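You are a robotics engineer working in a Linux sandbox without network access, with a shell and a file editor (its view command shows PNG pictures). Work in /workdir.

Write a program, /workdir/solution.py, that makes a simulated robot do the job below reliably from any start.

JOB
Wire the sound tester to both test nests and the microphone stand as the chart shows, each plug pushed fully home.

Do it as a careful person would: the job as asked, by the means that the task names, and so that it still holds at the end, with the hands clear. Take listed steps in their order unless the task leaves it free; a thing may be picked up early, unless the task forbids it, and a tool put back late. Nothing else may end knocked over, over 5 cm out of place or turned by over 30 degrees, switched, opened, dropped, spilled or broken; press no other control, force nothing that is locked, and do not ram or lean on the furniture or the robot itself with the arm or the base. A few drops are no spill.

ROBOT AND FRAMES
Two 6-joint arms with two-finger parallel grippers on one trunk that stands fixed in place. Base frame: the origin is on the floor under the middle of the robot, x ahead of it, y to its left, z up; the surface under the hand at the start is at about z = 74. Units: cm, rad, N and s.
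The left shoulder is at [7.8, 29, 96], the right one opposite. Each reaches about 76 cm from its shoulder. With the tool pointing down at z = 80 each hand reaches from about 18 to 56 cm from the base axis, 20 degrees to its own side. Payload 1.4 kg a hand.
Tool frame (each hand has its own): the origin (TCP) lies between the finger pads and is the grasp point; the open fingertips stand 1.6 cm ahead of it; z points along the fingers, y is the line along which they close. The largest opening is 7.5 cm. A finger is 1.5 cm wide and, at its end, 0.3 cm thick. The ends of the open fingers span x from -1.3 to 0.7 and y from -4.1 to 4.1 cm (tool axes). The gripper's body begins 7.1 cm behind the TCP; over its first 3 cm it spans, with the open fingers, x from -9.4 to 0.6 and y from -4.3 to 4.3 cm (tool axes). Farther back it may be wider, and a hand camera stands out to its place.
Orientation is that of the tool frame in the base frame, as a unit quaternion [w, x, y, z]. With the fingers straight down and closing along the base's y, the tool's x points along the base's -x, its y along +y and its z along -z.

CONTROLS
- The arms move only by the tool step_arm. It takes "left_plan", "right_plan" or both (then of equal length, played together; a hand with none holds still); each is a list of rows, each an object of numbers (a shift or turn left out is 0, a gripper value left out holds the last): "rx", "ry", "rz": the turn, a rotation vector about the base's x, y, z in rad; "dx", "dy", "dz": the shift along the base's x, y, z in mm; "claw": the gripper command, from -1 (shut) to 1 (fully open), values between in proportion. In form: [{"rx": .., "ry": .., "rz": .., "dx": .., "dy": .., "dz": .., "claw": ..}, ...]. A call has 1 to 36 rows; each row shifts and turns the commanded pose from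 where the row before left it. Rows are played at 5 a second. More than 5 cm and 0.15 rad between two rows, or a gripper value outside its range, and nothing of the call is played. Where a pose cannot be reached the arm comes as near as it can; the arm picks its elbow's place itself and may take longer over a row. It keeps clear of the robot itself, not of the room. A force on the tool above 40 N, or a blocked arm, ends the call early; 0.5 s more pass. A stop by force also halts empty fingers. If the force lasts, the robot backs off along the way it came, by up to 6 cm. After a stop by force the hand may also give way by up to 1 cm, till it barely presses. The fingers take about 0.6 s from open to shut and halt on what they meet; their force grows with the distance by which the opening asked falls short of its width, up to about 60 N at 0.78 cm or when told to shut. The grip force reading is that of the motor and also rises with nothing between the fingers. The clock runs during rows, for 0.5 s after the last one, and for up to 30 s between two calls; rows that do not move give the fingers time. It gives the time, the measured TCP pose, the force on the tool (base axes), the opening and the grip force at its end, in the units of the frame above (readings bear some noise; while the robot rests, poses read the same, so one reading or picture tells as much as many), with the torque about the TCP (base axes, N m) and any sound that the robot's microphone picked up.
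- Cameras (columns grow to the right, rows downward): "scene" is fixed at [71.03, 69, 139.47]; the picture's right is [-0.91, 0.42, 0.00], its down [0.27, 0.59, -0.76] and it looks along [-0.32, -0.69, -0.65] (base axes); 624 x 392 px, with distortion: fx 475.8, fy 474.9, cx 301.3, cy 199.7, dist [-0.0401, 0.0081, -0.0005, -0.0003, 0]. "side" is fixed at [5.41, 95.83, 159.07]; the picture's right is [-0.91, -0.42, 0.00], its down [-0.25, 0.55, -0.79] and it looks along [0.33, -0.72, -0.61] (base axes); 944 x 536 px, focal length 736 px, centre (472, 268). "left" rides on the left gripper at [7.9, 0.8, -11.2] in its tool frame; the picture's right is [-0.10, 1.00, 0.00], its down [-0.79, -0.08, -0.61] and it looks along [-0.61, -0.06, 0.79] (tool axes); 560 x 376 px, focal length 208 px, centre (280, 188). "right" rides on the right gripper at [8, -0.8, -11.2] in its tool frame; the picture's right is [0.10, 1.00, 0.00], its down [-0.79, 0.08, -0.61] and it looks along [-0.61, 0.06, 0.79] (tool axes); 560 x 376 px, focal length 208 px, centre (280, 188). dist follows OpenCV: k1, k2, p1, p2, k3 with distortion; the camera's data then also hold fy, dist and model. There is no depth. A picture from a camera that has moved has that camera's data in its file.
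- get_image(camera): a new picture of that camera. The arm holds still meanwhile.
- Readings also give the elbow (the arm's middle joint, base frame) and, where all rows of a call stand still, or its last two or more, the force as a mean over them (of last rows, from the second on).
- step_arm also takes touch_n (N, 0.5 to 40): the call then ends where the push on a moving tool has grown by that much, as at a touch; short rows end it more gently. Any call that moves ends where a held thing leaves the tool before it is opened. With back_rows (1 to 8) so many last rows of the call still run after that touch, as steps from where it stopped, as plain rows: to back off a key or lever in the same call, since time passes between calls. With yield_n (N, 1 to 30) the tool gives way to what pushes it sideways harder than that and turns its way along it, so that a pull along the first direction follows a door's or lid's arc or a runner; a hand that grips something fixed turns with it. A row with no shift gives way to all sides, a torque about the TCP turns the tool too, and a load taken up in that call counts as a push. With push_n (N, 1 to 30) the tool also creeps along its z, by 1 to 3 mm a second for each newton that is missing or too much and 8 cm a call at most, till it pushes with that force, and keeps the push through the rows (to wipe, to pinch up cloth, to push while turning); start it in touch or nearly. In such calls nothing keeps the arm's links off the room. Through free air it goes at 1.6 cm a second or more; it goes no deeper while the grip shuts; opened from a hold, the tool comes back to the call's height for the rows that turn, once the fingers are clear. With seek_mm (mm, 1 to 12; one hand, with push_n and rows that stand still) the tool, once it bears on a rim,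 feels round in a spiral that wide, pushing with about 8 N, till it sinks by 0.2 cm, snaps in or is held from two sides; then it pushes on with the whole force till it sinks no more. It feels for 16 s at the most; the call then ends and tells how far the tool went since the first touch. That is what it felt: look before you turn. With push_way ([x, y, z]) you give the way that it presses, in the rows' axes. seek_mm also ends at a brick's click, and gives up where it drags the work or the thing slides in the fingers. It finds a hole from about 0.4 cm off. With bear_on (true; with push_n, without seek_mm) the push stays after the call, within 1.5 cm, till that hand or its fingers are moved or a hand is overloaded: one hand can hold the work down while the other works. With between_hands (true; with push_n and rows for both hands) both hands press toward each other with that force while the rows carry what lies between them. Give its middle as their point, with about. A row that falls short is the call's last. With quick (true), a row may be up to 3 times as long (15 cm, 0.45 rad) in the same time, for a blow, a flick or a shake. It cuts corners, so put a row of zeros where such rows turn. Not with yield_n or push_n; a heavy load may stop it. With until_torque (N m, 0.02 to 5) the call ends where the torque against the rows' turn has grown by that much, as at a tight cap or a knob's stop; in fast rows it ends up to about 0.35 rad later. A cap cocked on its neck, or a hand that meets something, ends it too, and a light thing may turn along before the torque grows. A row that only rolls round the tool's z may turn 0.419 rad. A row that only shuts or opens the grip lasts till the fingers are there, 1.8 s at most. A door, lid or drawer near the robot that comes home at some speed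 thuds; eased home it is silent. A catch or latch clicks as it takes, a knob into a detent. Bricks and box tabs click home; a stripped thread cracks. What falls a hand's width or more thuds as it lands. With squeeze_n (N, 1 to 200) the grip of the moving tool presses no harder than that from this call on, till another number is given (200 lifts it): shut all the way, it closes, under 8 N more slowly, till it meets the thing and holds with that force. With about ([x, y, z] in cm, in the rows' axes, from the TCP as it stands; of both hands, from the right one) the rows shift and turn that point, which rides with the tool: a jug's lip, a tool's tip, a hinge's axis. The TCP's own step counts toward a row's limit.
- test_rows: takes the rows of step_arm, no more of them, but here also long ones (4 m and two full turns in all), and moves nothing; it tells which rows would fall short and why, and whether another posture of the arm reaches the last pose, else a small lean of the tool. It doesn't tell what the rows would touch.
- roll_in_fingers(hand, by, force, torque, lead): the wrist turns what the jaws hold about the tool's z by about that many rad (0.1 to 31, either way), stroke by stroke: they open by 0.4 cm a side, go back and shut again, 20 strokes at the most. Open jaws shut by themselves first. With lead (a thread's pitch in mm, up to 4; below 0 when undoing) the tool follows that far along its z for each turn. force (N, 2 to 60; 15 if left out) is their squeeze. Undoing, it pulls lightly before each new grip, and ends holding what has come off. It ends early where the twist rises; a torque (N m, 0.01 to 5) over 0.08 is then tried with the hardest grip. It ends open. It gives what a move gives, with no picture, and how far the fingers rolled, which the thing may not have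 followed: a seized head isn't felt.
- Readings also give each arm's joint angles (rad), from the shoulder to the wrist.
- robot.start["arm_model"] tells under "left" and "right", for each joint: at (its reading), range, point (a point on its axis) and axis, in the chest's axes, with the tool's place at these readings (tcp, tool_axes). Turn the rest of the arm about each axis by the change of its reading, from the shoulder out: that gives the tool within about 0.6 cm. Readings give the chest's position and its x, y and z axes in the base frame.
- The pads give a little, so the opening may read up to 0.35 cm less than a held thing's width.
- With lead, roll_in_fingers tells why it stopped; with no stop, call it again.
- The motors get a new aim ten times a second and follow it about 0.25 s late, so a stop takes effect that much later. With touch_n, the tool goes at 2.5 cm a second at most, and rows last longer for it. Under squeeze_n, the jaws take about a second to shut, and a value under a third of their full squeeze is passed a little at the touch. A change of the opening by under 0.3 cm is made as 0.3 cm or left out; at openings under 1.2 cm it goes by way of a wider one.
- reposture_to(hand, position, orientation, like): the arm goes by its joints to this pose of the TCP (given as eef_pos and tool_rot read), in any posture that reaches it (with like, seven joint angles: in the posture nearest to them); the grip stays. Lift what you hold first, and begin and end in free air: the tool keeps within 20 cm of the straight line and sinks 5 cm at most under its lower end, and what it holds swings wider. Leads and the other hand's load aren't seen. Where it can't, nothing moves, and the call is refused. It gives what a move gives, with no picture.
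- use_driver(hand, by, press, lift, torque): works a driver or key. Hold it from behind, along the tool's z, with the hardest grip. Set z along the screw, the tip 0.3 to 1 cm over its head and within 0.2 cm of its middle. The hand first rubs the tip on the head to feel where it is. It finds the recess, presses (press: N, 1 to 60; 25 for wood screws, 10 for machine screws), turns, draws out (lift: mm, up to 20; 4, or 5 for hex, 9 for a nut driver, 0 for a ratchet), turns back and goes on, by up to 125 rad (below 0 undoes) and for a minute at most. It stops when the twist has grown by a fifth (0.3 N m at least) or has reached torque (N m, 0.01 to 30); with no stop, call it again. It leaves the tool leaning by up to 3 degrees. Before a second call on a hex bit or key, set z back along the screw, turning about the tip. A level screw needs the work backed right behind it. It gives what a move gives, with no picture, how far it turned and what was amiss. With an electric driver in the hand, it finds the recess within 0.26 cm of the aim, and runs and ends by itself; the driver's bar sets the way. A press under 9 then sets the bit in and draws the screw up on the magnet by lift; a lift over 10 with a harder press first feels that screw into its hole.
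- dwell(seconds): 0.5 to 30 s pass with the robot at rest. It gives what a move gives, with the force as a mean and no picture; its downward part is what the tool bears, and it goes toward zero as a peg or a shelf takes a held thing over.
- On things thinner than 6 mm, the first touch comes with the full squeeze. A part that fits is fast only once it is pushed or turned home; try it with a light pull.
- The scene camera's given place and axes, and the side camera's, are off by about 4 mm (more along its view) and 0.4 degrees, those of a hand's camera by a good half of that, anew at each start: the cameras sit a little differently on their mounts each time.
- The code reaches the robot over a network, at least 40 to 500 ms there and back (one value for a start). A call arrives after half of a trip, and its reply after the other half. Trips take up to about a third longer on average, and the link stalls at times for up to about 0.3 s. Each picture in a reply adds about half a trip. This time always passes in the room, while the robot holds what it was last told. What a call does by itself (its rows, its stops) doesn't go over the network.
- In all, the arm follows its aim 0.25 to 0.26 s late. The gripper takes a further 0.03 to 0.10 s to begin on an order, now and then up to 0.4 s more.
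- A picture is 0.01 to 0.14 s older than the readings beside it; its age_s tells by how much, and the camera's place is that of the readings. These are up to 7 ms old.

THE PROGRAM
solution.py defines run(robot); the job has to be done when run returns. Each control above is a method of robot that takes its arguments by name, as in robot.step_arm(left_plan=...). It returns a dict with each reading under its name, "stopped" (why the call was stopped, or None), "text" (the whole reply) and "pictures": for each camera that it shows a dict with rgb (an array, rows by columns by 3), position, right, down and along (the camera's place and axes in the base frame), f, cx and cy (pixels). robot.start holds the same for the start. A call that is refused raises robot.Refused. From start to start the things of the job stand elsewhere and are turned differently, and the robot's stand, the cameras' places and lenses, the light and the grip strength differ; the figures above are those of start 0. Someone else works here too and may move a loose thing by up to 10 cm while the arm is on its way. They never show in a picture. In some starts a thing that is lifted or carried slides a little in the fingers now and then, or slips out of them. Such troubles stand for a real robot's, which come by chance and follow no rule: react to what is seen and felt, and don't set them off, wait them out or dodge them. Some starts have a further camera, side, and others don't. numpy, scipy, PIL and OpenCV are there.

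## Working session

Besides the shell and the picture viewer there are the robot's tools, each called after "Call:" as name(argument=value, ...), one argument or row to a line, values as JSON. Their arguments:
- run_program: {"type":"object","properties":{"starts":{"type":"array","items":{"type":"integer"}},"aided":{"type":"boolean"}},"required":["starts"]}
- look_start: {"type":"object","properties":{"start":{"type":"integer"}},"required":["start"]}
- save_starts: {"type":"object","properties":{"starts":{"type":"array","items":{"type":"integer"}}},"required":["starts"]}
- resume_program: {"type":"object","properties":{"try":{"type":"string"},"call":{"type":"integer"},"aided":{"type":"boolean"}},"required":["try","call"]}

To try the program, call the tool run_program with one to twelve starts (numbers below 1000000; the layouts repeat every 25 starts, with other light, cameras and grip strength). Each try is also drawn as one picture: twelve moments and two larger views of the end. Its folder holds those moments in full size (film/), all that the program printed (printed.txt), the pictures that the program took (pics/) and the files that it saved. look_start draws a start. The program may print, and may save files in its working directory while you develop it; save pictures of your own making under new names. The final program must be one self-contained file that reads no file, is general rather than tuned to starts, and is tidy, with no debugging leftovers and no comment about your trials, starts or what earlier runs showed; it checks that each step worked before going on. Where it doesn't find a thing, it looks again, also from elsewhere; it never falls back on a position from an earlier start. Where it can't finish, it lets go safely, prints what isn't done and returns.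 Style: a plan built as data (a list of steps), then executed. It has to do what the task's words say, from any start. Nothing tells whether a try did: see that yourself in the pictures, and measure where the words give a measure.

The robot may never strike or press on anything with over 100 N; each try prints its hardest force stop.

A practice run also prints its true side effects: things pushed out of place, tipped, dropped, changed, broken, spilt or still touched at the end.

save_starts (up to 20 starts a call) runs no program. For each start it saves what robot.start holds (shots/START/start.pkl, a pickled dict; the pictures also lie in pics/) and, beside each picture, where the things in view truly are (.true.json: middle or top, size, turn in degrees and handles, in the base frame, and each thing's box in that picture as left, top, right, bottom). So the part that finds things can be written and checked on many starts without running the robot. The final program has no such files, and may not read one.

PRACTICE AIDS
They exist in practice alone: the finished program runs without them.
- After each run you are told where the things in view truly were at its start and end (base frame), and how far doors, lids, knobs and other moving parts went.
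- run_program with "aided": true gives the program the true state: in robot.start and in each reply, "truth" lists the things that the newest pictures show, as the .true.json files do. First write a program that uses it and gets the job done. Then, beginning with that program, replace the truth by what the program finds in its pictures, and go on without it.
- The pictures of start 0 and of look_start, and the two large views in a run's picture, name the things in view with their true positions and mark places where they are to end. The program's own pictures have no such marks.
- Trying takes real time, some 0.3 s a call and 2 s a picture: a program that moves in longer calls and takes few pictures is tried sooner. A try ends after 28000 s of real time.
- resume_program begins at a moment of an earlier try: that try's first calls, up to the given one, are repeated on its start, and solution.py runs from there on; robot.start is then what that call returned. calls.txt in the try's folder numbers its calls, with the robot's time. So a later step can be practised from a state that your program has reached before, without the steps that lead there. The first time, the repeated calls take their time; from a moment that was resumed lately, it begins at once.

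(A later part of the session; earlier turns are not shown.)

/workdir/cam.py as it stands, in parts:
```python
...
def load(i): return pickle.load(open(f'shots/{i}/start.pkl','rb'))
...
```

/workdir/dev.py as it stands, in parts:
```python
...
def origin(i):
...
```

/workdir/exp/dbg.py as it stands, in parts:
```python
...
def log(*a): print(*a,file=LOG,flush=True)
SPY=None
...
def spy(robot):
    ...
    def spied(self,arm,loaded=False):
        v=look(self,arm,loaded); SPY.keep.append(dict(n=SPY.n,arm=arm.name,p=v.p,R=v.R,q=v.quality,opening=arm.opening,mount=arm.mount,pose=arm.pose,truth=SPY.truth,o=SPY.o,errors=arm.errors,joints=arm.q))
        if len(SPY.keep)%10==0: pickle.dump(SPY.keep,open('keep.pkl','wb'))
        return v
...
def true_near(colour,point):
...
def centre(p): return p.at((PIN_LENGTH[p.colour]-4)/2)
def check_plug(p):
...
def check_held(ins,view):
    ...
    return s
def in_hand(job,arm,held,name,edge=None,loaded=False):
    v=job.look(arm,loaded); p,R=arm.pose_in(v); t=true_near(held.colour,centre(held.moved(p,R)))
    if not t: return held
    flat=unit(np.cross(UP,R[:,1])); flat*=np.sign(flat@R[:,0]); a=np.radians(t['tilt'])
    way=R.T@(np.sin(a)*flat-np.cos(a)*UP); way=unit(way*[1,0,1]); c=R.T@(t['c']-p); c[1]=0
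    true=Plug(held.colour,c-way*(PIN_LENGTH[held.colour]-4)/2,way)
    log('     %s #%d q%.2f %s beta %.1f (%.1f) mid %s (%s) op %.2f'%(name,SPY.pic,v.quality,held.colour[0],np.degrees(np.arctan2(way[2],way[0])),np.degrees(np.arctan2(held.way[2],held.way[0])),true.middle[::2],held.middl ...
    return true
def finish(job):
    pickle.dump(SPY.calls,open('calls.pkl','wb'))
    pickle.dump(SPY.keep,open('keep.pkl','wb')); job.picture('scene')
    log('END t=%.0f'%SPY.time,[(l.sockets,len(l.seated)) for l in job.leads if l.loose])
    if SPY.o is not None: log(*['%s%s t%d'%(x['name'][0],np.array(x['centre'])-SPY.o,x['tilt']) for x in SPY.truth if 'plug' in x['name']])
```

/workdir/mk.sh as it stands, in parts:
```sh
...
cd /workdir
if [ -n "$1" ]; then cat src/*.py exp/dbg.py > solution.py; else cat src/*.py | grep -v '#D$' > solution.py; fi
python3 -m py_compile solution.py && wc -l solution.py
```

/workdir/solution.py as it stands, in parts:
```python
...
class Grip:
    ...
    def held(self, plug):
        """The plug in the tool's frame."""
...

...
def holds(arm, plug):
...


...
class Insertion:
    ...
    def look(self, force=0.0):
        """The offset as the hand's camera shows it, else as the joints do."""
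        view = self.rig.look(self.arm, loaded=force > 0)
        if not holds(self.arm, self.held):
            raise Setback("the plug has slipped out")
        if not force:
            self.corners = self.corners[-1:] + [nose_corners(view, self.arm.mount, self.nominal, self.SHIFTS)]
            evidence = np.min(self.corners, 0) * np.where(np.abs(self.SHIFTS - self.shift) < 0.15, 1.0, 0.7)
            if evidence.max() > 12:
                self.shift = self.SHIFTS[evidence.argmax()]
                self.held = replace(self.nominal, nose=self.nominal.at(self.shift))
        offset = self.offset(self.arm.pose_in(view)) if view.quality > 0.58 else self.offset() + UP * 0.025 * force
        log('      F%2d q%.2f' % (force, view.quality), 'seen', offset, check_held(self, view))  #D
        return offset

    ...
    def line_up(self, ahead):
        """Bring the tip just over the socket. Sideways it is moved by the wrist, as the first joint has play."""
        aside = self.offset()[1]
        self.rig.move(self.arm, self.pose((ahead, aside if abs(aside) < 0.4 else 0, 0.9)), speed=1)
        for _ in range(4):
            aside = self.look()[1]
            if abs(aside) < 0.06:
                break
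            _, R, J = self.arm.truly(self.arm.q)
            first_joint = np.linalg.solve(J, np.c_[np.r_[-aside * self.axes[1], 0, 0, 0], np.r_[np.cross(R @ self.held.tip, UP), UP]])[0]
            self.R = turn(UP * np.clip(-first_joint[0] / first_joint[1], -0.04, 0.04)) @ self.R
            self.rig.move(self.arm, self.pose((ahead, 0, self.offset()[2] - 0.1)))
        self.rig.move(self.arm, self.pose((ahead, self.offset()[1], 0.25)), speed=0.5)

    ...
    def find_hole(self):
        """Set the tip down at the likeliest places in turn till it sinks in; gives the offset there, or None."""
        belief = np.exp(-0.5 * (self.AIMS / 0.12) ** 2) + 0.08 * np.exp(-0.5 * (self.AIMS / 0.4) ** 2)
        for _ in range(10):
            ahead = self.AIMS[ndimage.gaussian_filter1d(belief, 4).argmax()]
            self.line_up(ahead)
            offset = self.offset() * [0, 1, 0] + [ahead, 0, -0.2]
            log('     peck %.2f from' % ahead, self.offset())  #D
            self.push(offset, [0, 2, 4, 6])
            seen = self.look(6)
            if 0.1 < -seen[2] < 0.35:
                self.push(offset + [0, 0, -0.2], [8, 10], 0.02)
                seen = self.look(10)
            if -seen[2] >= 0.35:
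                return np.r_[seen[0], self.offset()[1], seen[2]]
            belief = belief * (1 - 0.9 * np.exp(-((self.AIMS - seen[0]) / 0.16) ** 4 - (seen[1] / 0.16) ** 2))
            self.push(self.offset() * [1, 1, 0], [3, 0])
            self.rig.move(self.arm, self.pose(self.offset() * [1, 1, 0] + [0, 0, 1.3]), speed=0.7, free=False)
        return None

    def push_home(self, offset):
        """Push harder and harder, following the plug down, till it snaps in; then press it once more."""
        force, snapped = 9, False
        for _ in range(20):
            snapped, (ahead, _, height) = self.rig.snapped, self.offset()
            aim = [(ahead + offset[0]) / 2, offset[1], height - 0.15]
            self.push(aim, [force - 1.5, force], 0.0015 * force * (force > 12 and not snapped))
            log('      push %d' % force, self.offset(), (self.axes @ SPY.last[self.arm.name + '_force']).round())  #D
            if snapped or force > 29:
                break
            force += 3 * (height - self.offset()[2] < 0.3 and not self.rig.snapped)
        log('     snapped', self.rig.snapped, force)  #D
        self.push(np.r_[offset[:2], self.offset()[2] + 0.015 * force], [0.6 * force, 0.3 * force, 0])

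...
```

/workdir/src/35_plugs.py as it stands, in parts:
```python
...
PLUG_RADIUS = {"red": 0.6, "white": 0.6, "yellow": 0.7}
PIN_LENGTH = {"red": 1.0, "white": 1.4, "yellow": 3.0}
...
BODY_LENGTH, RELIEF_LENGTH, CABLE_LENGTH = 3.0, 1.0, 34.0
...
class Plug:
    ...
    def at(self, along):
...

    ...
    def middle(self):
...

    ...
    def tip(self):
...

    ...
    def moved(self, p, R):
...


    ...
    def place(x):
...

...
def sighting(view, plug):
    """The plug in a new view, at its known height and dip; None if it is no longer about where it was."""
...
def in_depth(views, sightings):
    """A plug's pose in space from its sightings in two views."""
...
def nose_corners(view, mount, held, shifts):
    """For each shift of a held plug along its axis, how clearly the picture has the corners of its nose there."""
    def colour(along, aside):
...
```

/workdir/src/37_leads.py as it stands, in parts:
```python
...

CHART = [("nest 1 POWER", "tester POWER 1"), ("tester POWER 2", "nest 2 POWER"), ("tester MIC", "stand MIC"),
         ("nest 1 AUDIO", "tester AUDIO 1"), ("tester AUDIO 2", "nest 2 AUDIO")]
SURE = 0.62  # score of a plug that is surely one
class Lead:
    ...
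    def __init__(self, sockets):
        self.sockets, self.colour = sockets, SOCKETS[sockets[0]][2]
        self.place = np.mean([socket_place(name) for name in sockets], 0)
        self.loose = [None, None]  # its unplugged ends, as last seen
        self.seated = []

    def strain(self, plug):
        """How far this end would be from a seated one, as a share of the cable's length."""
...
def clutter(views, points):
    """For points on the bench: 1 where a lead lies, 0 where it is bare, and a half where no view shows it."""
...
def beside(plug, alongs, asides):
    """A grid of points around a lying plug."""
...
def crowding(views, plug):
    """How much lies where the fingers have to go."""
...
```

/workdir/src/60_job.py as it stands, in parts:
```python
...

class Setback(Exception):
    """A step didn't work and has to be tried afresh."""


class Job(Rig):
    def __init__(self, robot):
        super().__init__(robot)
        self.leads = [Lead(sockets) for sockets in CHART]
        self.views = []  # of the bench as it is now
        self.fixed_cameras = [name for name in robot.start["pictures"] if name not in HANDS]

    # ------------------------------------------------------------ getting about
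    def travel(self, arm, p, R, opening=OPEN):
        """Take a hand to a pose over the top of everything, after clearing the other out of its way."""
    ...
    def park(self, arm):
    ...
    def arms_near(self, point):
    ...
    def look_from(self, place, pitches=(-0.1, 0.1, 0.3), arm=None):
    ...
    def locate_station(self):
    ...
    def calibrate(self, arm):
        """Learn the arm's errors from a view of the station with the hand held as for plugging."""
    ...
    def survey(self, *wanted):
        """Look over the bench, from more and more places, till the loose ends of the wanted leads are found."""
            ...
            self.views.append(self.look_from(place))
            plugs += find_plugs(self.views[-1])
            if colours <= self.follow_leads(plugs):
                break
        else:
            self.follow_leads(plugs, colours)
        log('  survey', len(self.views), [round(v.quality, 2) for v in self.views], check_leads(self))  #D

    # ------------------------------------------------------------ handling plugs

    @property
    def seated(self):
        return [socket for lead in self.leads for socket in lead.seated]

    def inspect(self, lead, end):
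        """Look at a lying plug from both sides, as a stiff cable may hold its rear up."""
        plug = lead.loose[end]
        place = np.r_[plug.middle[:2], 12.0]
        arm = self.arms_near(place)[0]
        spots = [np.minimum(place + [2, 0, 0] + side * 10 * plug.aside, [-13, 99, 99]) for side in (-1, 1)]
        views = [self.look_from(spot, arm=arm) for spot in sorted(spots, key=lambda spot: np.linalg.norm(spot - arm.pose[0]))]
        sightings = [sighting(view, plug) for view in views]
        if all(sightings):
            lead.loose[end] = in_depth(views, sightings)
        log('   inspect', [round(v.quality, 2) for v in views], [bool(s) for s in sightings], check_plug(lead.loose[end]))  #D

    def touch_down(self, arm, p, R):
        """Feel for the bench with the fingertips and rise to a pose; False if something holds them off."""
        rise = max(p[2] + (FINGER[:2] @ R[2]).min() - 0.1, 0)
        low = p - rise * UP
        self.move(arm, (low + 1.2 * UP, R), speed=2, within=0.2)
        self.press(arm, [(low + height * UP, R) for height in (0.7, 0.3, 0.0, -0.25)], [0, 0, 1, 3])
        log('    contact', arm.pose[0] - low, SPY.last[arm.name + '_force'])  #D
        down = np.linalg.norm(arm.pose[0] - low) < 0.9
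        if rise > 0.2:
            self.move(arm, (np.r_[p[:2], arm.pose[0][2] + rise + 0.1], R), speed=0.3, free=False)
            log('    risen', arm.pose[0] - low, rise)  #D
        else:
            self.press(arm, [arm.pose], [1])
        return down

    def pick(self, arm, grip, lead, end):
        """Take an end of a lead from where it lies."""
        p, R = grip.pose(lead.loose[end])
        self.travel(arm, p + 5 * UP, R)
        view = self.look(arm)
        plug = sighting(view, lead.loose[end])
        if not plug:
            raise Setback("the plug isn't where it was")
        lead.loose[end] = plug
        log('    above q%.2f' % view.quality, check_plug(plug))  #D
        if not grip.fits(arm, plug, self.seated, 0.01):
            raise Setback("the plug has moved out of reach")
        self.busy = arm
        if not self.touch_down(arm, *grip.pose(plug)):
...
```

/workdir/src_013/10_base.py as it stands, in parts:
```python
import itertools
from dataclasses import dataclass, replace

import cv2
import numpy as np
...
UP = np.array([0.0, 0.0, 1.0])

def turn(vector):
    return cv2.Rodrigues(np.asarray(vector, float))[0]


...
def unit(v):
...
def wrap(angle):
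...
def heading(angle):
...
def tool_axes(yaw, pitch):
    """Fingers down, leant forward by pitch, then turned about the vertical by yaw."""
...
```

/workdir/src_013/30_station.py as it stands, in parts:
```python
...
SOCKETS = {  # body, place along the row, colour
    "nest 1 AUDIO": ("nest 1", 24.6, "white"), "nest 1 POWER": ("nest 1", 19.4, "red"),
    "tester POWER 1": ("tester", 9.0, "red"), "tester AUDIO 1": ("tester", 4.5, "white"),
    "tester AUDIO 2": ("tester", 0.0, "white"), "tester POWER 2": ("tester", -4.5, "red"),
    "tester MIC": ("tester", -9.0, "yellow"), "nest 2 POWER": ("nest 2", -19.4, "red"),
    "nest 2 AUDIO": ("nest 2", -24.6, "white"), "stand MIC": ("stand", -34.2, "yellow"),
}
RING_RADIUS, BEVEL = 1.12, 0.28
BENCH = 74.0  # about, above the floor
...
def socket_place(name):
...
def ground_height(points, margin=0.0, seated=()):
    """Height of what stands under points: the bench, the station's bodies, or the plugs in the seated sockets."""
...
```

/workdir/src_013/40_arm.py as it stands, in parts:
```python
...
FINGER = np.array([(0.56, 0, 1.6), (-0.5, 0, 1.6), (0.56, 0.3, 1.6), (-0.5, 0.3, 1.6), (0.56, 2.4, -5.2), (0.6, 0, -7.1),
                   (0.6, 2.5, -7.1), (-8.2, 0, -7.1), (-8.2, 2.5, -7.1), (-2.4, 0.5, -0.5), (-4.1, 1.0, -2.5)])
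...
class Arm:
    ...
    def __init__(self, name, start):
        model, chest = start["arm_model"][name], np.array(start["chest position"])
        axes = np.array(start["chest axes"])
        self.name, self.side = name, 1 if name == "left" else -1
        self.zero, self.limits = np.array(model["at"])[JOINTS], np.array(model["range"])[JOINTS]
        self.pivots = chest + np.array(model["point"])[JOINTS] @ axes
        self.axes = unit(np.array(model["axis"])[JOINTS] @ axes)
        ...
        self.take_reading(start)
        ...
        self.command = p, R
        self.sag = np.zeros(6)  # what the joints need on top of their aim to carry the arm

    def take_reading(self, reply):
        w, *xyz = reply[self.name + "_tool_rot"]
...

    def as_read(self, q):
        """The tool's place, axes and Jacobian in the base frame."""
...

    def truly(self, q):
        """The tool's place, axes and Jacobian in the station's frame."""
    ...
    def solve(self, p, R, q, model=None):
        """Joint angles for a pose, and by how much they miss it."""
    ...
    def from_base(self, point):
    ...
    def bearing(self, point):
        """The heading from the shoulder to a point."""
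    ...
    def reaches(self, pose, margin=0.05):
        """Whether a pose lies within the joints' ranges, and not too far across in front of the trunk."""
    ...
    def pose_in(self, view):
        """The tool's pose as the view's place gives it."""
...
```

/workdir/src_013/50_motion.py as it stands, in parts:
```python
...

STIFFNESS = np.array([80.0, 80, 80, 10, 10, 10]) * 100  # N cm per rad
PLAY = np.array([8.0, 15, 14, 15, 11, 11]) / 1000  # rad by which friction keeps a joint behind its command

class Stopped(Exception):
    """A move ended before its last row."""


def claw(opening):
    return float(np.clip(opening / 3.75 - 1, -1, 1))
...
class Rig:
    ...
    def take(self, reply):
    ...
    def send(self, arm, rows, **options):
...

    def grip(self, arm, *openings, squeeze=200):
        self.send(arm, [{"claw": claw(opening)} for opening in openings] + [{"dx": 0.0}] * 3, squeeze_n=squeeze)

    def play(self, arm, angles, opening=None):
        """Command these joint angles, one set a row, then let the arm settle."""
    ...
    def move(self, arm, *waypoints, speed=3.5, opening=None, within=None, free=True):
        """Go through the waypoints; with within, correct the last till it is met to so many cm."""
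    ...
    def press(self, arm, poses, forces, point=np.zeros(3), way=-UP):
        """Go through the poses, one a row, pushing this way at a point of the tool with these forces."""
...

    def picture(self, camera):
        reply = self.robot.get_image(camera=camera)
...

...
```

View /workdir/tmp/m.png

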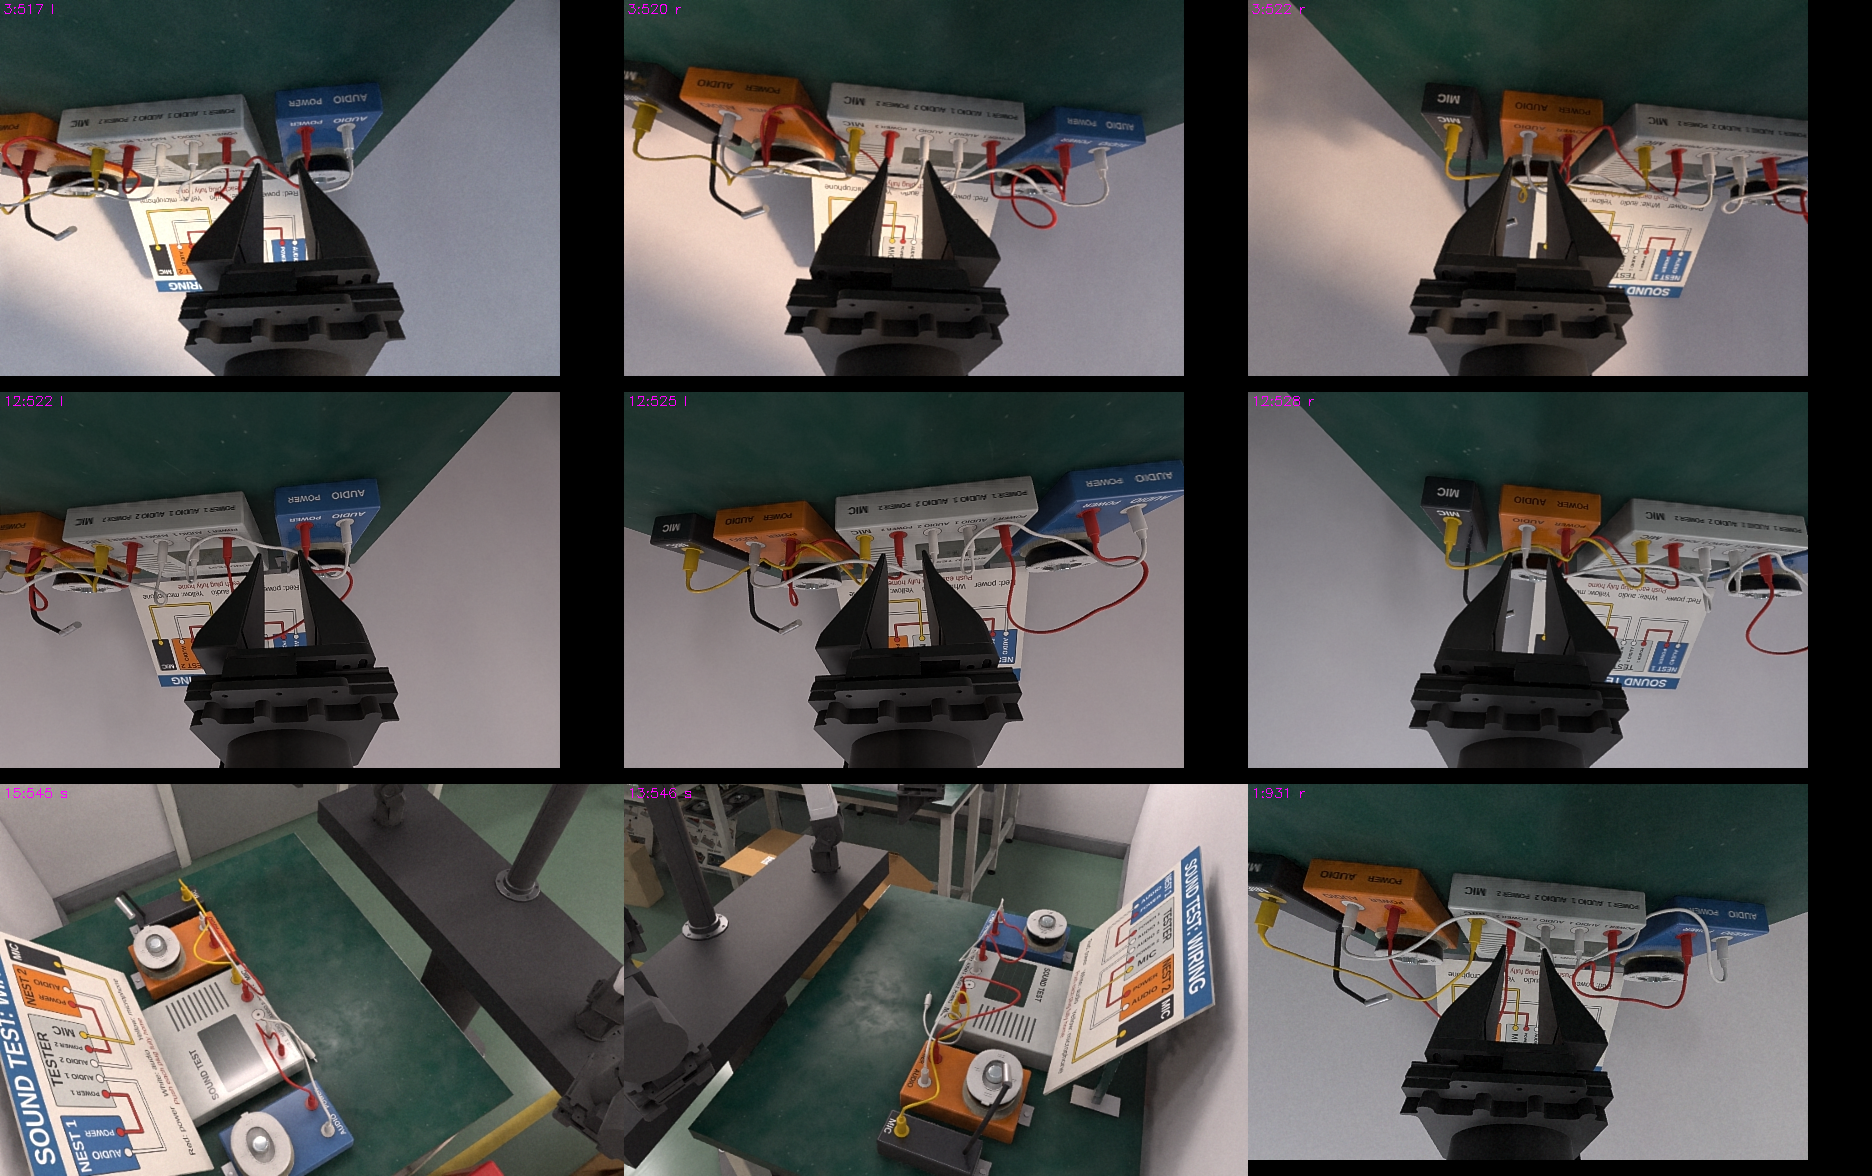

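```bash
cd /workdir && cat > src/55_grips.py <<'E'


# ---------------------------------------------------------------- grips

OPEN = 2.4  # cm between the fingers on their way to a plug


@dataclass(frozen=True)
class Grip:
    """A way to take a lying plug from above."""
    pitch: float
    pin_ahead: bool = False

    def pose(self, plug):
        """The tool's pose with the fingers on both sides of the plug, their tips level with its underside."""
        x, y, _ = plug.way if self.pin_ahead else -plug.way
        R = tool_axes(np.arctan2(y, x), self.pitch)
        p = plug.middle - 1.1 * R[:, 2]
        p[2] = plug.middle[2] - PLUG_RADIUS[plug.colour] - (FINGER[:2] @ R[2]).min() + 0.1
        return p, R

    def fits(self, arm, plug, seated, margin=0.05):
        """Whether the arm can take a plug so, clear of its trunk, the station and the plugs in the seated sockets."""
        p, R = self.pose(plug)
        bulk = arm.bulk(p, R, OPEN)
        ground = ground_height(bulk, 0.6 + 5 * margin, seated)
        return ((self.pitch <= 0 or p[0] > -16) and (bulk[:, 2] > ground + 0.5)[ground > plug.middle[2]].all()
                and arm.reaches((p, R), margin) and arm.reaches((p + 6 * UP, R), 0.01))


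GRIPS = [Grip(pitch, pin_ahead) for pin_ahead in (False, True) for pitch in (0.0, -0.3, 0.3, 0.6, 0.9)]


def in_fingers(plug, p, R):
    """A plug in the frame of the tool that has closed on it at this pose."""
    plug = plug.moved(-R.T @ p, R.T)
    way = unit(plug.way * [1, 0, 1])
    return replace(plug, nose=plug.middle * [1, 0, 1] + way * BODY_LENGTH / 2, way=way)


def free_spots(views, lead, plug):
    """Poses on the bench to which a plug can be taken, the best first: clear, and with the cable straight behind."""
    anchor = socket_place(lead.seated[0]) if lead.seated else plug.at(-14)
    spots, costs = [], []
    for x, y, yaw in itertools.product(np.arange(-26, -13, 1.5), np.arange(-38, 31, 2.0), np.arange(-6, 7) / 4):
        spot = Plug(plug.colour, np.array([x, y, PLUG_RADIUS[plug.colour]]), -heading(yaw), plug.score)
        distance = np.linalg.norm(spot.nose - plug.nose)
        if 3 < distance < 32 and lead.strain(spot) < 0.92:
            bend = wrap(np.arctan2(*(anchor - spot.middle)[1::-1]) - yaw)
            spots.append(spot)
            costs.append(0.1 * distance + 0.05 * abs(y - lead.place[1]) + 0.2 * abs(x + 21) + 0.5 * abs(yaw)
                         + 2 * max(abs(bend) - 0.15, 0) + 0.5 * np.linalg.norm(spot.way - plug.way)
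                         + 15 * max(lead.strain(spot) - 0.62, 0))
    areas = np.array([beside(spot, np.arange(-4, 2, 0.4), np.arange(-2.4, 2.5, 0.4)) for spot in spots])
    return [spots[i] for i in np.argsort(costs + 40 * clutter(views, areas).mean(1))]


@dataclass
class Fetch:
    """A way to take up an end of a lead."""
    end: int
    arm: Arm
    grip: Grip
    place: np.ndarray
    onward: bool  # to the socket; else it is laid down elsewhere, for another grip or the other arm
E
cat > src/58_insertion.py <<'E'


# ---------------------------------------------------------------- plugging in

SLANT = np.radians(30)  # of a plug in the fingers: when it is upright, the hand and its camera then clear the bench
FINGER_BACK = np.array([-1.8, 0, 0.18])  # a point on the fingers' sloping back edge
OFF_FINGER_BACK = np.array([-0.749, 0, 0.663])


class Socket:
    """An arm's work at a socket.

    Offsets are those of the held pin's tip from the socket: ahead in the arm's plane, aside, and up."""

    SHIFTS = np.arange(-1.0, 1.2, 0.025)
    AIMS = np.arange(-1.2, 1.21, 0.025)

    def __init__(self, rig, arm, name):
        self.rig, self.arm, self.colour, self.place = rig, arm, SOCKETS[name][2], socket_place(name)
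        self.bearing = arm.bearing(self.place)
        self.axes = np.array([heading(self.bearing), heading(self.bearing + np.pi / 2), UP])
        way = np.array([np.cos(SLANT), 0, np.sin(SLANT)])
        self.expect(arm.held or Plug(self.colour, 0.9 * UP + way * BODY_LENGTH / 2, way))

    def expect(self, held):
        """Take this as the plug's pose in the tool's frame."""
        self.held = self.expected = held
        self.shift, self.corners = 0.0, []
        self.R = tool_axes(self.bearing, np.pi / 2 - max(-held.dip, SLANT - 0.08))

    def pose(self, offset, R=None):
        R = self.R if R is None else R
        return self.place + np.asarray(offset) @ self.axes - R @ self.held.tip, R

    def offset(self, pose=None):
        p, R = pose or self.arm.pose
        return self.axes @ (p + R @ self.held.tip - self.place)

    def over_edge(self, aside, height):
        """The pose with the backs of the fingers so high over the front edge of the socket's box."""
        R = tool_axes(0, 0.05)
        return self.place + [FRONT, aside, 0] - R @ (FINGER_BACK + height * UP), R

    def in_reach(self):
        return self.arm.reaches(self.pose((0, 0, 1))) and self.arm.reaches(self.over_edge(0, 3))

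    def go_in_front(self):
        self.rig.move(self.arm, (self.place + [-14, 0, 6], tool_axes(self.bearing / 2, 0.2)), speed=2.5)

    def true_pose(self, force=0.0):
        """A new view, and the tool's pose as it shows it, else as the joints do."""
        view = self.rig.look(self.arm, loaded=force > 0)
        self.arm.check_hold()
        return view, self.arm.pose_in(view) if view.quality > 0.58 else (self.arm.pose[0] + UP * 0.025 * force, self.arm.pose[1])

    def look(self, force=0.0):
        """The offset, after allowing for how far the plug has slid along in the fingers."""
        view, pose = self.true_pose(force)
        if not force:
            self.corners = self.corners[-1:] + [nose_corners(view, self.arm.mount, self.expected, self.SHIFTS)]
            evidence = np.min(self.corners, 0) * np.where(np.abs(self.SHIFTS - self.shift) < 0.15, 1.0, 0.7)
            if evidence.max() > 12:
                self.shift = self.SHIFTS[evidence.argmax()]
                self.held = replace(self.expected, nose=self.expected.at(self.shift))
        log('      F%2d q%.2f' % (force, view.quality), 'seen', self.offset(pose), check_held(self, view))  #D
        return self.offset(pose)

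    def tilt_on_edge(self, aside):
        """Tilt the plug in a light hold: the box's edge lifts its rear till the fingers land on the edge too."""
        self.rig.move(self.arm, self.over_edge(aside, 3.4), speed=2)
        self.true_pose()
        in_hand(self.rig, self.arm, self.held, 'before', self.place + [FRONT, aside, 0])  #D
        self.rig.move(self.arm, self.over_edge(aside, 2.5), speed=1, within=0.12)
        self.rig.grip(self.arm, 0, squeeze=3)
        for heights, forces in ((np.linspace(2.2, -0.2, 13), np.linspace(0, 4, 13)), ([-0.2] * 3, [5, 6.5, 8])):
            self.rig.press(self.arm, [self.over_edge(aside, height) for height in heights], forces, FINGER_BACK)
            p, R = self.true_pose(forces[-1])[1]
            gap = ((self.place + [FRONT, aside, 0] - p) @ R - FINGER_BACK) @ OFF_FINGER_BACK
            in_hand(self.rig, self.arm, self.held, 'pressed', self.place + [FRONT, aside, 0], gap)  #D
            if gap < 0.2:
                break
        self.rig.grip(self.arm, 0)
        tilt = max(SLANT - 0.5 * max(gap - 0.12, 0) + self.held.dip, 0)
        way = turn([0, -tilt, 0]) @ self.held.way
        self.expect(replace(self.held, nose=self.held.middle - 0.2 * tilt * UP + way * BODY_LENGTH / 2, way=way))
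        self.arm.held = self.held
        self.rig.move(self.arm, self.over_edge(aside, 3.5), speed=1, free=False)

    def approach(self):
        """Give the plug its slant, and bring it upright over the socket."""
        self.go_in_front()
        for aside in (0, 1.5, -1.5):
            if -self.held.dip < SLANT - 0.06:
                self.tilt_on_edge(aside)
        if -self.held.dip < SLANT - 0.14:
            raise Setback("the plug won't tilt in the fingers")
        self.rig.move(self.arm, self.pose((-6, 0, 4)), speed=2.5)
        self.look()
        in_hand(self.rig, self.arm, self.expected, 'after')  #D
        self.rig.move(self.arm, self.pose((0, 0, 1.6)), speed=1.5)
        self.look()
        if (self.held.nose - FINGER[0]) @ self.held.way < 0.05:
            raise Setback("the plug is held too near its nose")

    def line_up(self, ahead):
        """Bring the tip just over the socket. Sideways it is moved by the wrist, as the first joint has play."""
        aside = self.offset()[1]
        self.rig.move(self.arm, self.pose((ahead, aside if abs(aside) < 0.4 else 0, 0.9)), speed=1)
        for _ in range(4):
            aside = self.look()[1]
            if abs(aside) < 0.06:
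                break
            _, R, J = self.arm.truly(self.arm.q)
            twists = np.c_[np.r_[-aside * self.axes[1], 0, 0, 0], np.r_[np.cross(R @ self.held.tip, UP), UP]]
            for_shift, for_turn = np.linalg.solve(J, twists)[0]
            self.R = turn(UP * np.clip(-for_shift / for_turn, -0.04, 0.04)) @ self.R
            self.rig.move(self.arm, self.pose((ahead, 0, self.offset()[2] - 0.1)))
        self.rig.move(self.arm, self.pose((ahead, self.offset()[1], 0.25)), speed=0.5)

    def push(self, offset, forces, wiggle=0.0):
        lean = 0.35 * np.clip((forces[-1] - 12) / 16, 0, 1)
        tilts = [wiggle * heading(angle) @ self.axes for angle in np.arange(6 * (wiggle > 0)) * np.pi / 2]
        poses = [self.pose(offset, turn(tilt) @ self.R) for tilt in [0 * UP] * len(forces) + tilts + [0 * UP]]
        self.rig.press(self.arm, poses, np.pad(forces, (0, len(tilts) + 1), "edge"), self.held.tip,
                       unit(lean * self.axes[0] - UP))

    def find_hole(self):
        """Set the tip down at the likeliest places in turn till it sinks in; gives the offset there."""
        belief = np.exp(-0.5 * (self.AIMS / 0.18) ** 2) + 0.1 * np.exp(-0.5 * (self.AIMS / 0.45) ** 2)
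        for _ in range(10):
            ahead = self.AIMS[ndimage.gaussian_filter1d(belief, 4).argmax()]
            self.line_up(ahead)
            offset = self.offset() * [0, 1, 0] + [ahead, 0, -0.2]
            log('     peck %.2f from' % ahead, self.offset())  #D
            self.push(offset, [0, 2, 4, 6])
            seen = self.look(6)
            if 0.1 < -seen[2] < 0.35:
                self.push(offset + [0, 0, -0.2], [8, 10], 0.02)
                seen = self.look(10)
            if -seen[2] >= 0.35:
                return np.r_[seen[0], self.offset()[1], seen[2]]
            belief = belief * (1 - 0.9 * np.exp(-((self.AIMS - seen[0]) / 0.16) ** 4 - (seen[1] / 0.16) ** 2))
            self.push(self.offset() * [1, 1, 0], [3, 0])
            self.rig.move(self.arm, self.pose(self.offset() * [1, 1, 0] + [0, 0, 1.3]), speed=0.7, free=False)
        raise Setback("the pin doesn't find the hole")

    def push_home(self, offset):
        """Push harder and harder, following the plug down, till it snaps in; then press it once more."""
        force = 9
        for _ in range(20):
            snapped, (ahead, _, height) = self.rig.snapped, self.offset()
            aim = [(ahead + offset[0]) / 2, offset[1], height - 0.15]
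            self.push(aim, [force - 1.5, force], 0.0015 * force * (force > 12 and not snapped))
            log('      push %d' % force, self.offset(), (self.axes @ SPY.last[self.arm.name + '_force']).round())  #D
            if snapped or force > 29:
                break
            force += 3 * (height - self.offset()[2] < 0.3 and not self.rig.snapped)
        log('     snapped', self.rig.snapped, force)  #D
        self.push(np.r_[offset[:2], self.offset()[2] + 0.015 * force], [0.6 * force, 0.3 * force, 0])

    def plug_in(self):
        """Bring the held plug home and let go of it."""
        self.approach()
        self.rig.snapped = False
        try:
            self.push_home(self.find_hole())
        except Stopped as stop:
            print(stop)
        if not self.rig.snapped:
            raise Setback("the plug doesn't snap in")
        offset = self.offset()
        self.rig.let_go(self.arm)
        self.rig.move(self.arm, self.pose(offset + [-5, 0, 2]), speed=1.5, free=False)
        self.rig.move(self.arm, self.pose(offset + [-14, 0, 9], tool_axes(self.bearing, 0.5)))

    def pull_out(self):
        """Take the seated plug and draw it straight up."""
        home = -PIN_LENGTH[self.colour] * UP
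        for offset in ([-5, 0, 2], [-2.5, 0, 0.5]):
            self.rig.move(self.arm, self.pose(home + offset), speed=2, within=0.2)
            self.rig.look(self.arm)
        self.rig.move(self.arm, self.pose(home + [0, 0, 0.1]), speed=0.7, within=0.2)
        self.rig.take_hold(self.arm, self.held)
        for force in range(6, 34, 3):
            self.push(self.offset() * [0, 0, 1] + [0, 0, 0.2], [1.5 - force, -force])
            log('      pull %d' % force, self.offset(), (self.axes @ SPY.last[self.arm.name + '_force']).round())  #D
            if self.offset()[2] > home[2] + 0.03 * force + 0.6:
                return self.rig.move(self.arm, self.pose((0, 0, 3)), speed=1, free=False)
        self.push(home, [-10, 0, 10, 20, 0])
        self.rig.let_go(self.arm)
        raise Setback("the plug doesn't come out")
E
python3 - <<'E'
def sub(f,a,b):
    s=open(f).read(); assert s.count(a)==1,(f,a,s.count(a)); open(f,'w').write(s.replace(a,b))
sub('src/10_base.py','''

def turn(vector):''','''

class Setback(Exception):
    """A step didn't work and has to be tried afresh."""


class Stopped(Setback):
    """A move ended before its last row."""


def turn(vector):''')
sub('src/10_base.py','from dataclasses import dataclass, replace\n','from dataclasses import dataclass, replace\nfrom functools import partial\n')
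sub('src/50_motion.py','''class Stopped(Exception):
    """A move ended before its last row."""


''','')
sub('src/50_motion.py','''    def grip(self, arm, *openings, squeeze=200):
        self.send(arm, [{"claw": claw(opening)} for opening in openings] + [{"dx": 0.0}] * 3, squeeze_n=squeeze)
''','''    def grip(self, arm, opening, squeeze=200):
        self.send(arm, [{"claw": claw(opening)}] + [{"dx": 0.0}] * 3, squeeze_n=squeeze)

    def take_hold(self, arm, held):
        self.grip(arm, 0)
        log('    shut %.2f' % arm.opening)  #D
        arm.held = held
        arm.check_hold()

    def let_go(self, arm):
        arm.held = None
        self.grip(arm, OPEN)
''')
sub('src/55_grips.py','''OPEN = 2.4  # cm between the fingers on their way to a plug

''','')
sub('src/50_motion.py','''STIFFNESS =''','''OPEN = 2.4  # cm between the fingers on their way to a plug
STIFFNESS =''')
sub('src/40_arm.py','''        self.sag = np.zeros(6)  # what the joints need on top of their aim to carry the arm
''','''        self.sag = np.zeros(6)  # what the joints need on top of their aim to carry the arm
        self.held = None  # the plug in the fingers, in the tool's frame
''')
sub('src/40_arm.py','''    def as_read(self, q):''','''    def holds(self):
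        return self.held is not None and self.opening > 2 * PLUG_RADIUS[self.held.colour] - 0.4

    def check_hold(self):
        if not self.holds():
            raise Setback("there is no plug between the fingers")

    def as_read(self, q):''')
sub('src/30_station.py','RING_RADIUS, BEVEL = 1.12, 0.28','FRONT, RING_RADIUS, BEVEL = -3.0, 1.12, 0.28')
sub('src/37_leads.py','''CHART = [("nest 1 POWER", "tester POWER 1"), ("tester POWER 2", "nest 2 POWER"), ("tester MIC", "stand MIC"),
         ("nest 1 AUDIO", "tester AUDIO 1"), ("tester AUDIO 2", "nest 2 AUDIO")]''','''CHART = [("tester MIC", "stand MIC"), ("tester POWER 2", "nest 2 POWER"), ("tester AUDIO 2", "nest 2 AUDIO"),
         ("tester AUDIO 1", "nest 1 AUDIO"), ("tester POWER 1", "nest 1 POWER")]''')
sub('src/37_leads.py','''        self.seated = []
''','''        self.seated = []
        self.tried = []  # the ways in which its ends have been taken up
''')
f='src/60_job.py'; s=open(f).read()
s=s.replace('''class Setback(Exception):
    """A step didn't work and has to be tried afresh."""


''','')
s=s.replace('''        self.views = []  # of the bench as it is now
''','''        self.views = []  # of the bench as it is now
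        self.busy = None  # the arm that is down among the leads
''')
i=s.index('    # ------------------------------------------------------------ handling plugs')
s=s[:i]+'''    def inspect(self, lead, end):
        """Look at a lying plug from both sides, as a stiff cable may hold its rear up."""
        plug = lead.loose[end]
        above = np.r_[plug.middle[:2], 12.0]
        arm = self.arms_near(above)[0]
        places = [np.minimum(above + [2, 0, 0] + aside * plug.aside, [-13, 99, 99]) for aside in (-10, 10)]
        places.sort(key=lambda place: np.linalg.norm(place - arm.pose[0]))
        views = [self.look_from(place, arm=arm) for place in places]
        sightings = [sighting(view, plug) for view in views]
        if all(sightings):
            lead.loose[end] = in_depth(views, sightings)
        self.views += views
        log('   inspect', [round(v.quality, 2) for v in views], [bool(s) for s in sightings], check_plug(lead.loose[end]))  #D

    def check_seated(self, lead):
        """Look at the sockets of a lead, and count an end as loose again if its socket is empty."""
        for socket in list(lead.seated):
            log('  final', socket, self.look_from(socket_place(socket) * [0, 1, 0] + [-12, 0, 13], (0.7,)).quality, SPY.pic)  #D

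    # ------------------------------------------------------------ handling plugs

    @property
    def seated(self):
        return [socket for lead in self.leads for socket in lead.seated]

    def touch_down(self, arm, p, R, opening):
        """Feel for the bench with the fingertips, then rise to the pose if that is higher."""
        low = p - max(p[2] + (FINGER[:2] @ R[2]).min() - 0.1, 0) * UP
        self.move(arm, (p + 1.3 * UP, R), speed=2, within=0.15, opening=opening)
        self.press(arm, [(low + height * UP, R) for height in (0.9, 0.6, 0.3, 0.0, -0.25)], [0, 0, 0, 1, 3])
        log('    contact', arm.pose[0] - low, SPY.last[arm.name + '_force'], 'rise %.2f open %.2f' % (p[2] - low[2], arm.opening))  #D
        if np.linalg.norm(arm.pose[0] - p) > 0.9:
            raise Setback("the fingers can't get down to the plug")
        if p[2] > arm.pose[0][2] + 0.35:
            self.move(arm, (p - 0.1 * UP, R), speed=0.3, free=False)
        else:
            self.press(arm, [arm.pose], [1])

    def pick(self, arm, grip, lead, end):
        """Take an end of a lead from where it lies, and lift it."""
        p, R = grip.pose(lead.loose[end])
        self.travel(arm, p + 5 * UP, R)
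        self.busy = arm
        plug = sighting(self.look(arm), lead.loose[end])
        if not plug or not grip.fits(arm, plug, self.seated, 0.01):
            raise Setback("the plug isn't where it was")
        lead.loose[end] = plug
        log('    above', check_plug(plug), 'crowd %.2f' % crowding(self.views, plug))  #D
        room = 1.1 if crowding(self.views, plug) < 0.08 else 0.4
        self.touch_down(arm, *grip.pose(plug), 2 * PLUG_RADIUS[plug.colour] + room)
        self.take_hold(arm, in_fingers(plug, *arm.pose))
        p, R = arm.pose
        self.move(arm, (p + 7 * UP, R), speed=1.5)
        arm.check_hold()

    def put_down(self, arm, spot):
        """Lay the held plug on a spot, and rise."""
        x, y, _ = -spot.way * np.sign(arm.held.way[0])
        R = tool_axes(np.arctan2(y, x), 0)
        p = spot.middle - R @ arm.held.middle
        p[2] = max(FINGER[0, 2], arm.held.tip[2] + 0.3, arm.held.at(-4)[2] + 0.3) + 0.2
        self.move(arm, (p + 5 * UP, R), (p + UP, R), speed=2)
        self.press(arm, [(p + height * UP, R) for height in (0.5, 0.0)], [0, 0])
        self.let_go(arm)
        self.move(arm, (p + 7 * UP, R), speed=2, free=False)

    def arms_for(self, socket):
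        """The arms that can work at a socket, the nearer first."""
        near, far = self.arms_near(socket_place(socket))
        work = Socket(self, far, socket)
        return [near, far] if abs(wrap(work.bearing - far.errors[9])) < 0.68 and work.in_reach() else [near]

    def spot_for(self, lead, plug, arm, pin_ahead, next_arm):
        """Where an arm can lay down a plug so that the next can take it from straight above; None if nowhere."""
        return next((spot for spot in free_spots(self.views, lead, plug)[:2000]
                     if Grip(0, pin_ahead).fits(arm, spot, self.seated)
                     and Grip(0).fits(next_arm, spot, self.seated, 0.25)), None)

    def ways_to_fetch(self, lead, socket):
        """The ways to take up a loose end of the lead for the socket, the best first."""
        arms, side = self.arms_for(socket), np.sign(socket_place(socket)[1] - lead.place[1])

        def cost(way):
            earlier = [old for old in lead.tried if np.linalg.norm(old.place - way.place) < 1.5]
            return (6 * max(crowding(self.views, lead.loose[way.end]), 0.1) - 0.03 * side * way.place[1]
                    + abs(way.grip.pitch + 0.05) + 0.4 * (way.arm is not arms[0]) + 2 * (not way.onward)
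                    + way.grip.pin_ahead + sum(1 + 4 * ((old.arm, old.grip) == (way.arm, way.grip)) for old in earlier))

        return sorted((Fetch(end, arm, grip, plug.middle, arm in arms and not grip.pin_ahead and grip.pitch < 0.4)
                       for (end, plug), arm, grip in itertools.product(enumerate(lead.loose), self.arms, GRIPS)
                       if plug and plug.score > 0 and grip.fits(arm, plug, self.seated, 0.1)), key=cost)

    def advance(self, lead):
        """Get one more end of the lead home, or at least to a better place; False if none can be taken up."""
        self.survey(lead)
        y = np.mean([plug.middle[1] for plug in lead.loose if plug] or lead.place[1])
        socket = min(set(lead.sockets) - set(lead.seated), key=lambda name: abs(socket_place(name)[1] - y))
        log('== %s t=%.0f' % (socket, SPY.time), 'crowd', np.array([crowding(self.views, p) for p in lead.loose if p]))  #D
        for way in self.ways_to_fetch(lead, socket)[:8]:
            spot = self.spot_for(lead, lead.loose[way.end], way.arm, way.grip.pin_ahead, self.arms_for(socket)[0])
            if way.onward or spot:
                break
        else:
            return False
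        lead.tried.append(way)
        self.inspect(lead, way.end)
        log('   roll' if way.onward else '   relocate', way.arm.name, '%.1f' % way.grip.pitch, way.grip.pin_ahead, check_plug(lead.loose[way.end]), *(['->', spot.nose, spot.way] if spot and not way.onward else []))  #D
        self.refuge = spot or lead.loose[way.end]
        self.pick(way.arm, way.grip, lead, way.end)
        lead.loose[way.end] = self.refuge
        if way.onward and way.arm.held.middle[2] < 1.5:
            Socket(self, way.arm, socket).plug_in()
            lead.seated.append(socket)
            del lead.loose[way.end]
        else:
            self.put_down(way.arm, self.refuge)
        return True

    def lay_out_anew(self, lead):
        """Unplug a lead whose other end is out of sight or reach, hoist it clear, and lay it on the open bench."""
        socket = lead.seated[0]
        arm = self.arms_for(socket)[0]
        y = np.clip(arm.from_base(np.array([30.0, arm.side * 18, 0]))[1], -20, 14)
        radius = PLUG_RADIUS[lead.colour]
        self.refuge = Plug(lead.colour, np.array([-24, y + arm.side * 12, radius]), heading(np.pi - arm.side * 0.8), 1.0)
        log('== unplug', socket)  #D
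        self.travel(arm, socket_place(socket) + [-14, 0, 9], tool_axes(0, 0.5))
        self.busy = arm
        Socket(self, arm, socket).pull_out()
        lead.seated, lead.loose = [], [self.refuge, None]
        hanging = tool_axes(0, 0.9)
        self.move(arm, (socket_place(socket) + [-6, 0, 36], hanging), (np.array([-22, y - arm.side * 8, 40]), hanging), speed=2)
        self.put_down(arm, self.refuge)

    def recover(self):
        """Lay down what a hand still holds, rise, and bring each command back in step with its arm."""
        def rise():
            p, R = arm.pose
            self.move(arm, (p + UP * max(ground_height(p, 4.0) + 8 - p[2], 0), R), speed=1, free=False)

        def lay_down():
            if arm.holds():
                rise()
                self.move(arm, (np.r_[min(arm.pose[0][0], -12), arm.pose[0][1], 11], arm.pose[1]), speed=2)
                self.put_down(arm, self.refuge)

        for arm in self.arms:
            for action in [lay_down, partial(self.let_go, arm), rise] * (arm is self.busy) + [partial(self.settle, arm)]:
                try:
                    action()
                except (Setback, self.robot.Refused) as trouble:
                    print(f"{arm.name} arm: {trouble}")

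    def join(self, lead):
        """Bring both ends of a lead home."""
        self.check_seated(lead)
        for attempt in range(6):
            if not lead.loose:
                break
            self.busy = None
            try:
                if not self.advance(lead):
                    if attempt or not lead.seated:
                        break
                    self.lay_out_anew(lead)
            except Setback as trouble:
                print(f"{lead.colour} lead: {trouble}")
                log('   SETBACK', trouble)  #D
                self.recover()
        return not lead.loose


def run(robot):
    robot = spy(robot)  #D
    job = Job(robot)
    if not job.locate_station():
        print("Not done: the tester wasn't found.")
        return
    for arm in job.arms:
        job.calibrate(arm)
    job.survey(*job.leads)
    for _ in range(2):
        for lead in job.leads:
            if not job.join(lead):
                print("Not done:", lead.sockets)
    for arm in job.arms:
        job.park(arm)
    finish(job)  #D
'''
open(f,'w').write(s)
sub('src/50_motion.py','''    def picture(self, camera):''','''    def settle(self, arm):
        """Make the arm's command the pose at which it stands."""
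        p, R, _ = arm.as_read(arm.q)
        x, y, z, w = Rotation.from_matrix(R).as_quat().tolist()
        self.take(self.robot.reposture_to(hand=arm.name, position=p.tolist(), orientation=[w, x, y, z]))
        arm.command = p, R

    def picture(self, camera):''')
f='exp/dbg.py'; s=open(f).read()
i=s.index('def in_hand'); j=s.index('def finish')
s=s[:i]+'''def in_hand(job,arm,held,name,edge=None,gap=0):
    v=SPY.view; p,R=arm.pose_in(v); t=true_near(held.colour,centre(held.moved(p,R))); true=held
    if t:
        flat=unit(np.cross(UP,R[:,1])); flat*=np.sign(flat@R[:,0]); a=np.radians(t['tilt'])
        way=R.T@(np.sin(a)*flat-np.cos(a)*UP)
        if name=='after': way=R.T@-UP; way=turn([0,a*np.sign(np.cos(np.radians(t['yaw'])-np.arctan2(R[1,2],R[0,2])-np.pi/2)),0])@way
        way=unit(way*[1,0,1]); c=R.T@(t['c']-p); c[1]=0
        true=Plug(held.colour,c-way*(PIN_LENGTH[held.colour]-4)/2,way)
    log('     %s #%d q%.2f %s beta %.1f (%.1f) mid %s (%s) op %.2f'%(name,SPY.pic,v.quality,held.colour[0],-np.degrees(true.dip),-np.degrees(held.dip),true.middle[::2],held.middle[::2],arm.opening),*(['edge',(R.T@(edge-p))[::2],'F',(R.T@SPY.last[arm.name+'_force']).round(),'gap %.2f'%gap] if edge is not None else []))
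'''+s[j:]
s=s.replace("v=look(self,arm,loaded); SPY.keep","v=SPY.view=look(self,arm,loaded); SPY.keep")
s=s.replace("if name=='after': way=R.T@-UP; way=turn([0,a*np.sign(np.cos(np.radians(t['yaw'])-np.arctan2(R[1,2],R[0,2])-np.pi/2)),0])@way","if name=='after': way=held.way")
open(f,'w').write(s)
E
./mk.sh d; cat > a25.py <<'E'
from dev import *
class R: pass
for i in range(25):
    r=R(); r.start=load(i); j=Job(r); o=origin(i)
    for a in j.arms: a.errors[6:9]=-o
    if tuple(o.round()) in globals().setdefault('S',set()): continue
    S.add(tuple(o.round()))
    print(o.round(),[''.join(a.name[0]+('' if Socket(j,a,s).in_reach() else '!') for a in j.arms_for(s)) for s in SOCKETS])
E
python3 a25.py
```

```text
1532 solution.py
[53.  6. 74.] ['l', 'l', 'l', 'l', 'l', 'l!', 'r', 'r', 'r', 'r']
[48. -4. 74.] ['l', 'l', 'l', 'lr', 'r', 'r', 'r', 'r', 'r', 'r']
[53. 16. 74.] ['l', 'l', 'l', 'l', 'l', 'l', 'l', 'r', 'r', 'r']
[53.  1. 74.] ['l', 'l', 'l', 'l', 'l!', 'r', 'r', 'r', 'r', 'r']
[48.  1. 74.] ['l', 'l', 'l', 'l', 'lr', 'rl', 'r', 'r', 'r', 'r']
[53. -4. 74.] ['l', 'l', 'l', 'l!', 'r', 'r', 'r', 'r', 'r', 'r']
[48.  6. 74.] ['l', 'l', 'l', 'l', 'l', 'lr', 'rl', 'r', 'r', 'r']
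[48. 11. 74.] ['l', 'l', 'l', 'l', 'l', 'l', 'lr', 'r', 'r', 'r']
[53. 11. 74.] ['l', 'l', 'l', 'l', 'l', 'l', 'l!', 'r', 'r', 'r']
[48. 16. 74.] ['l', 'l', 'l', 'l', 'l', 'l', 'l', 'rl', 'r', 'r']
```

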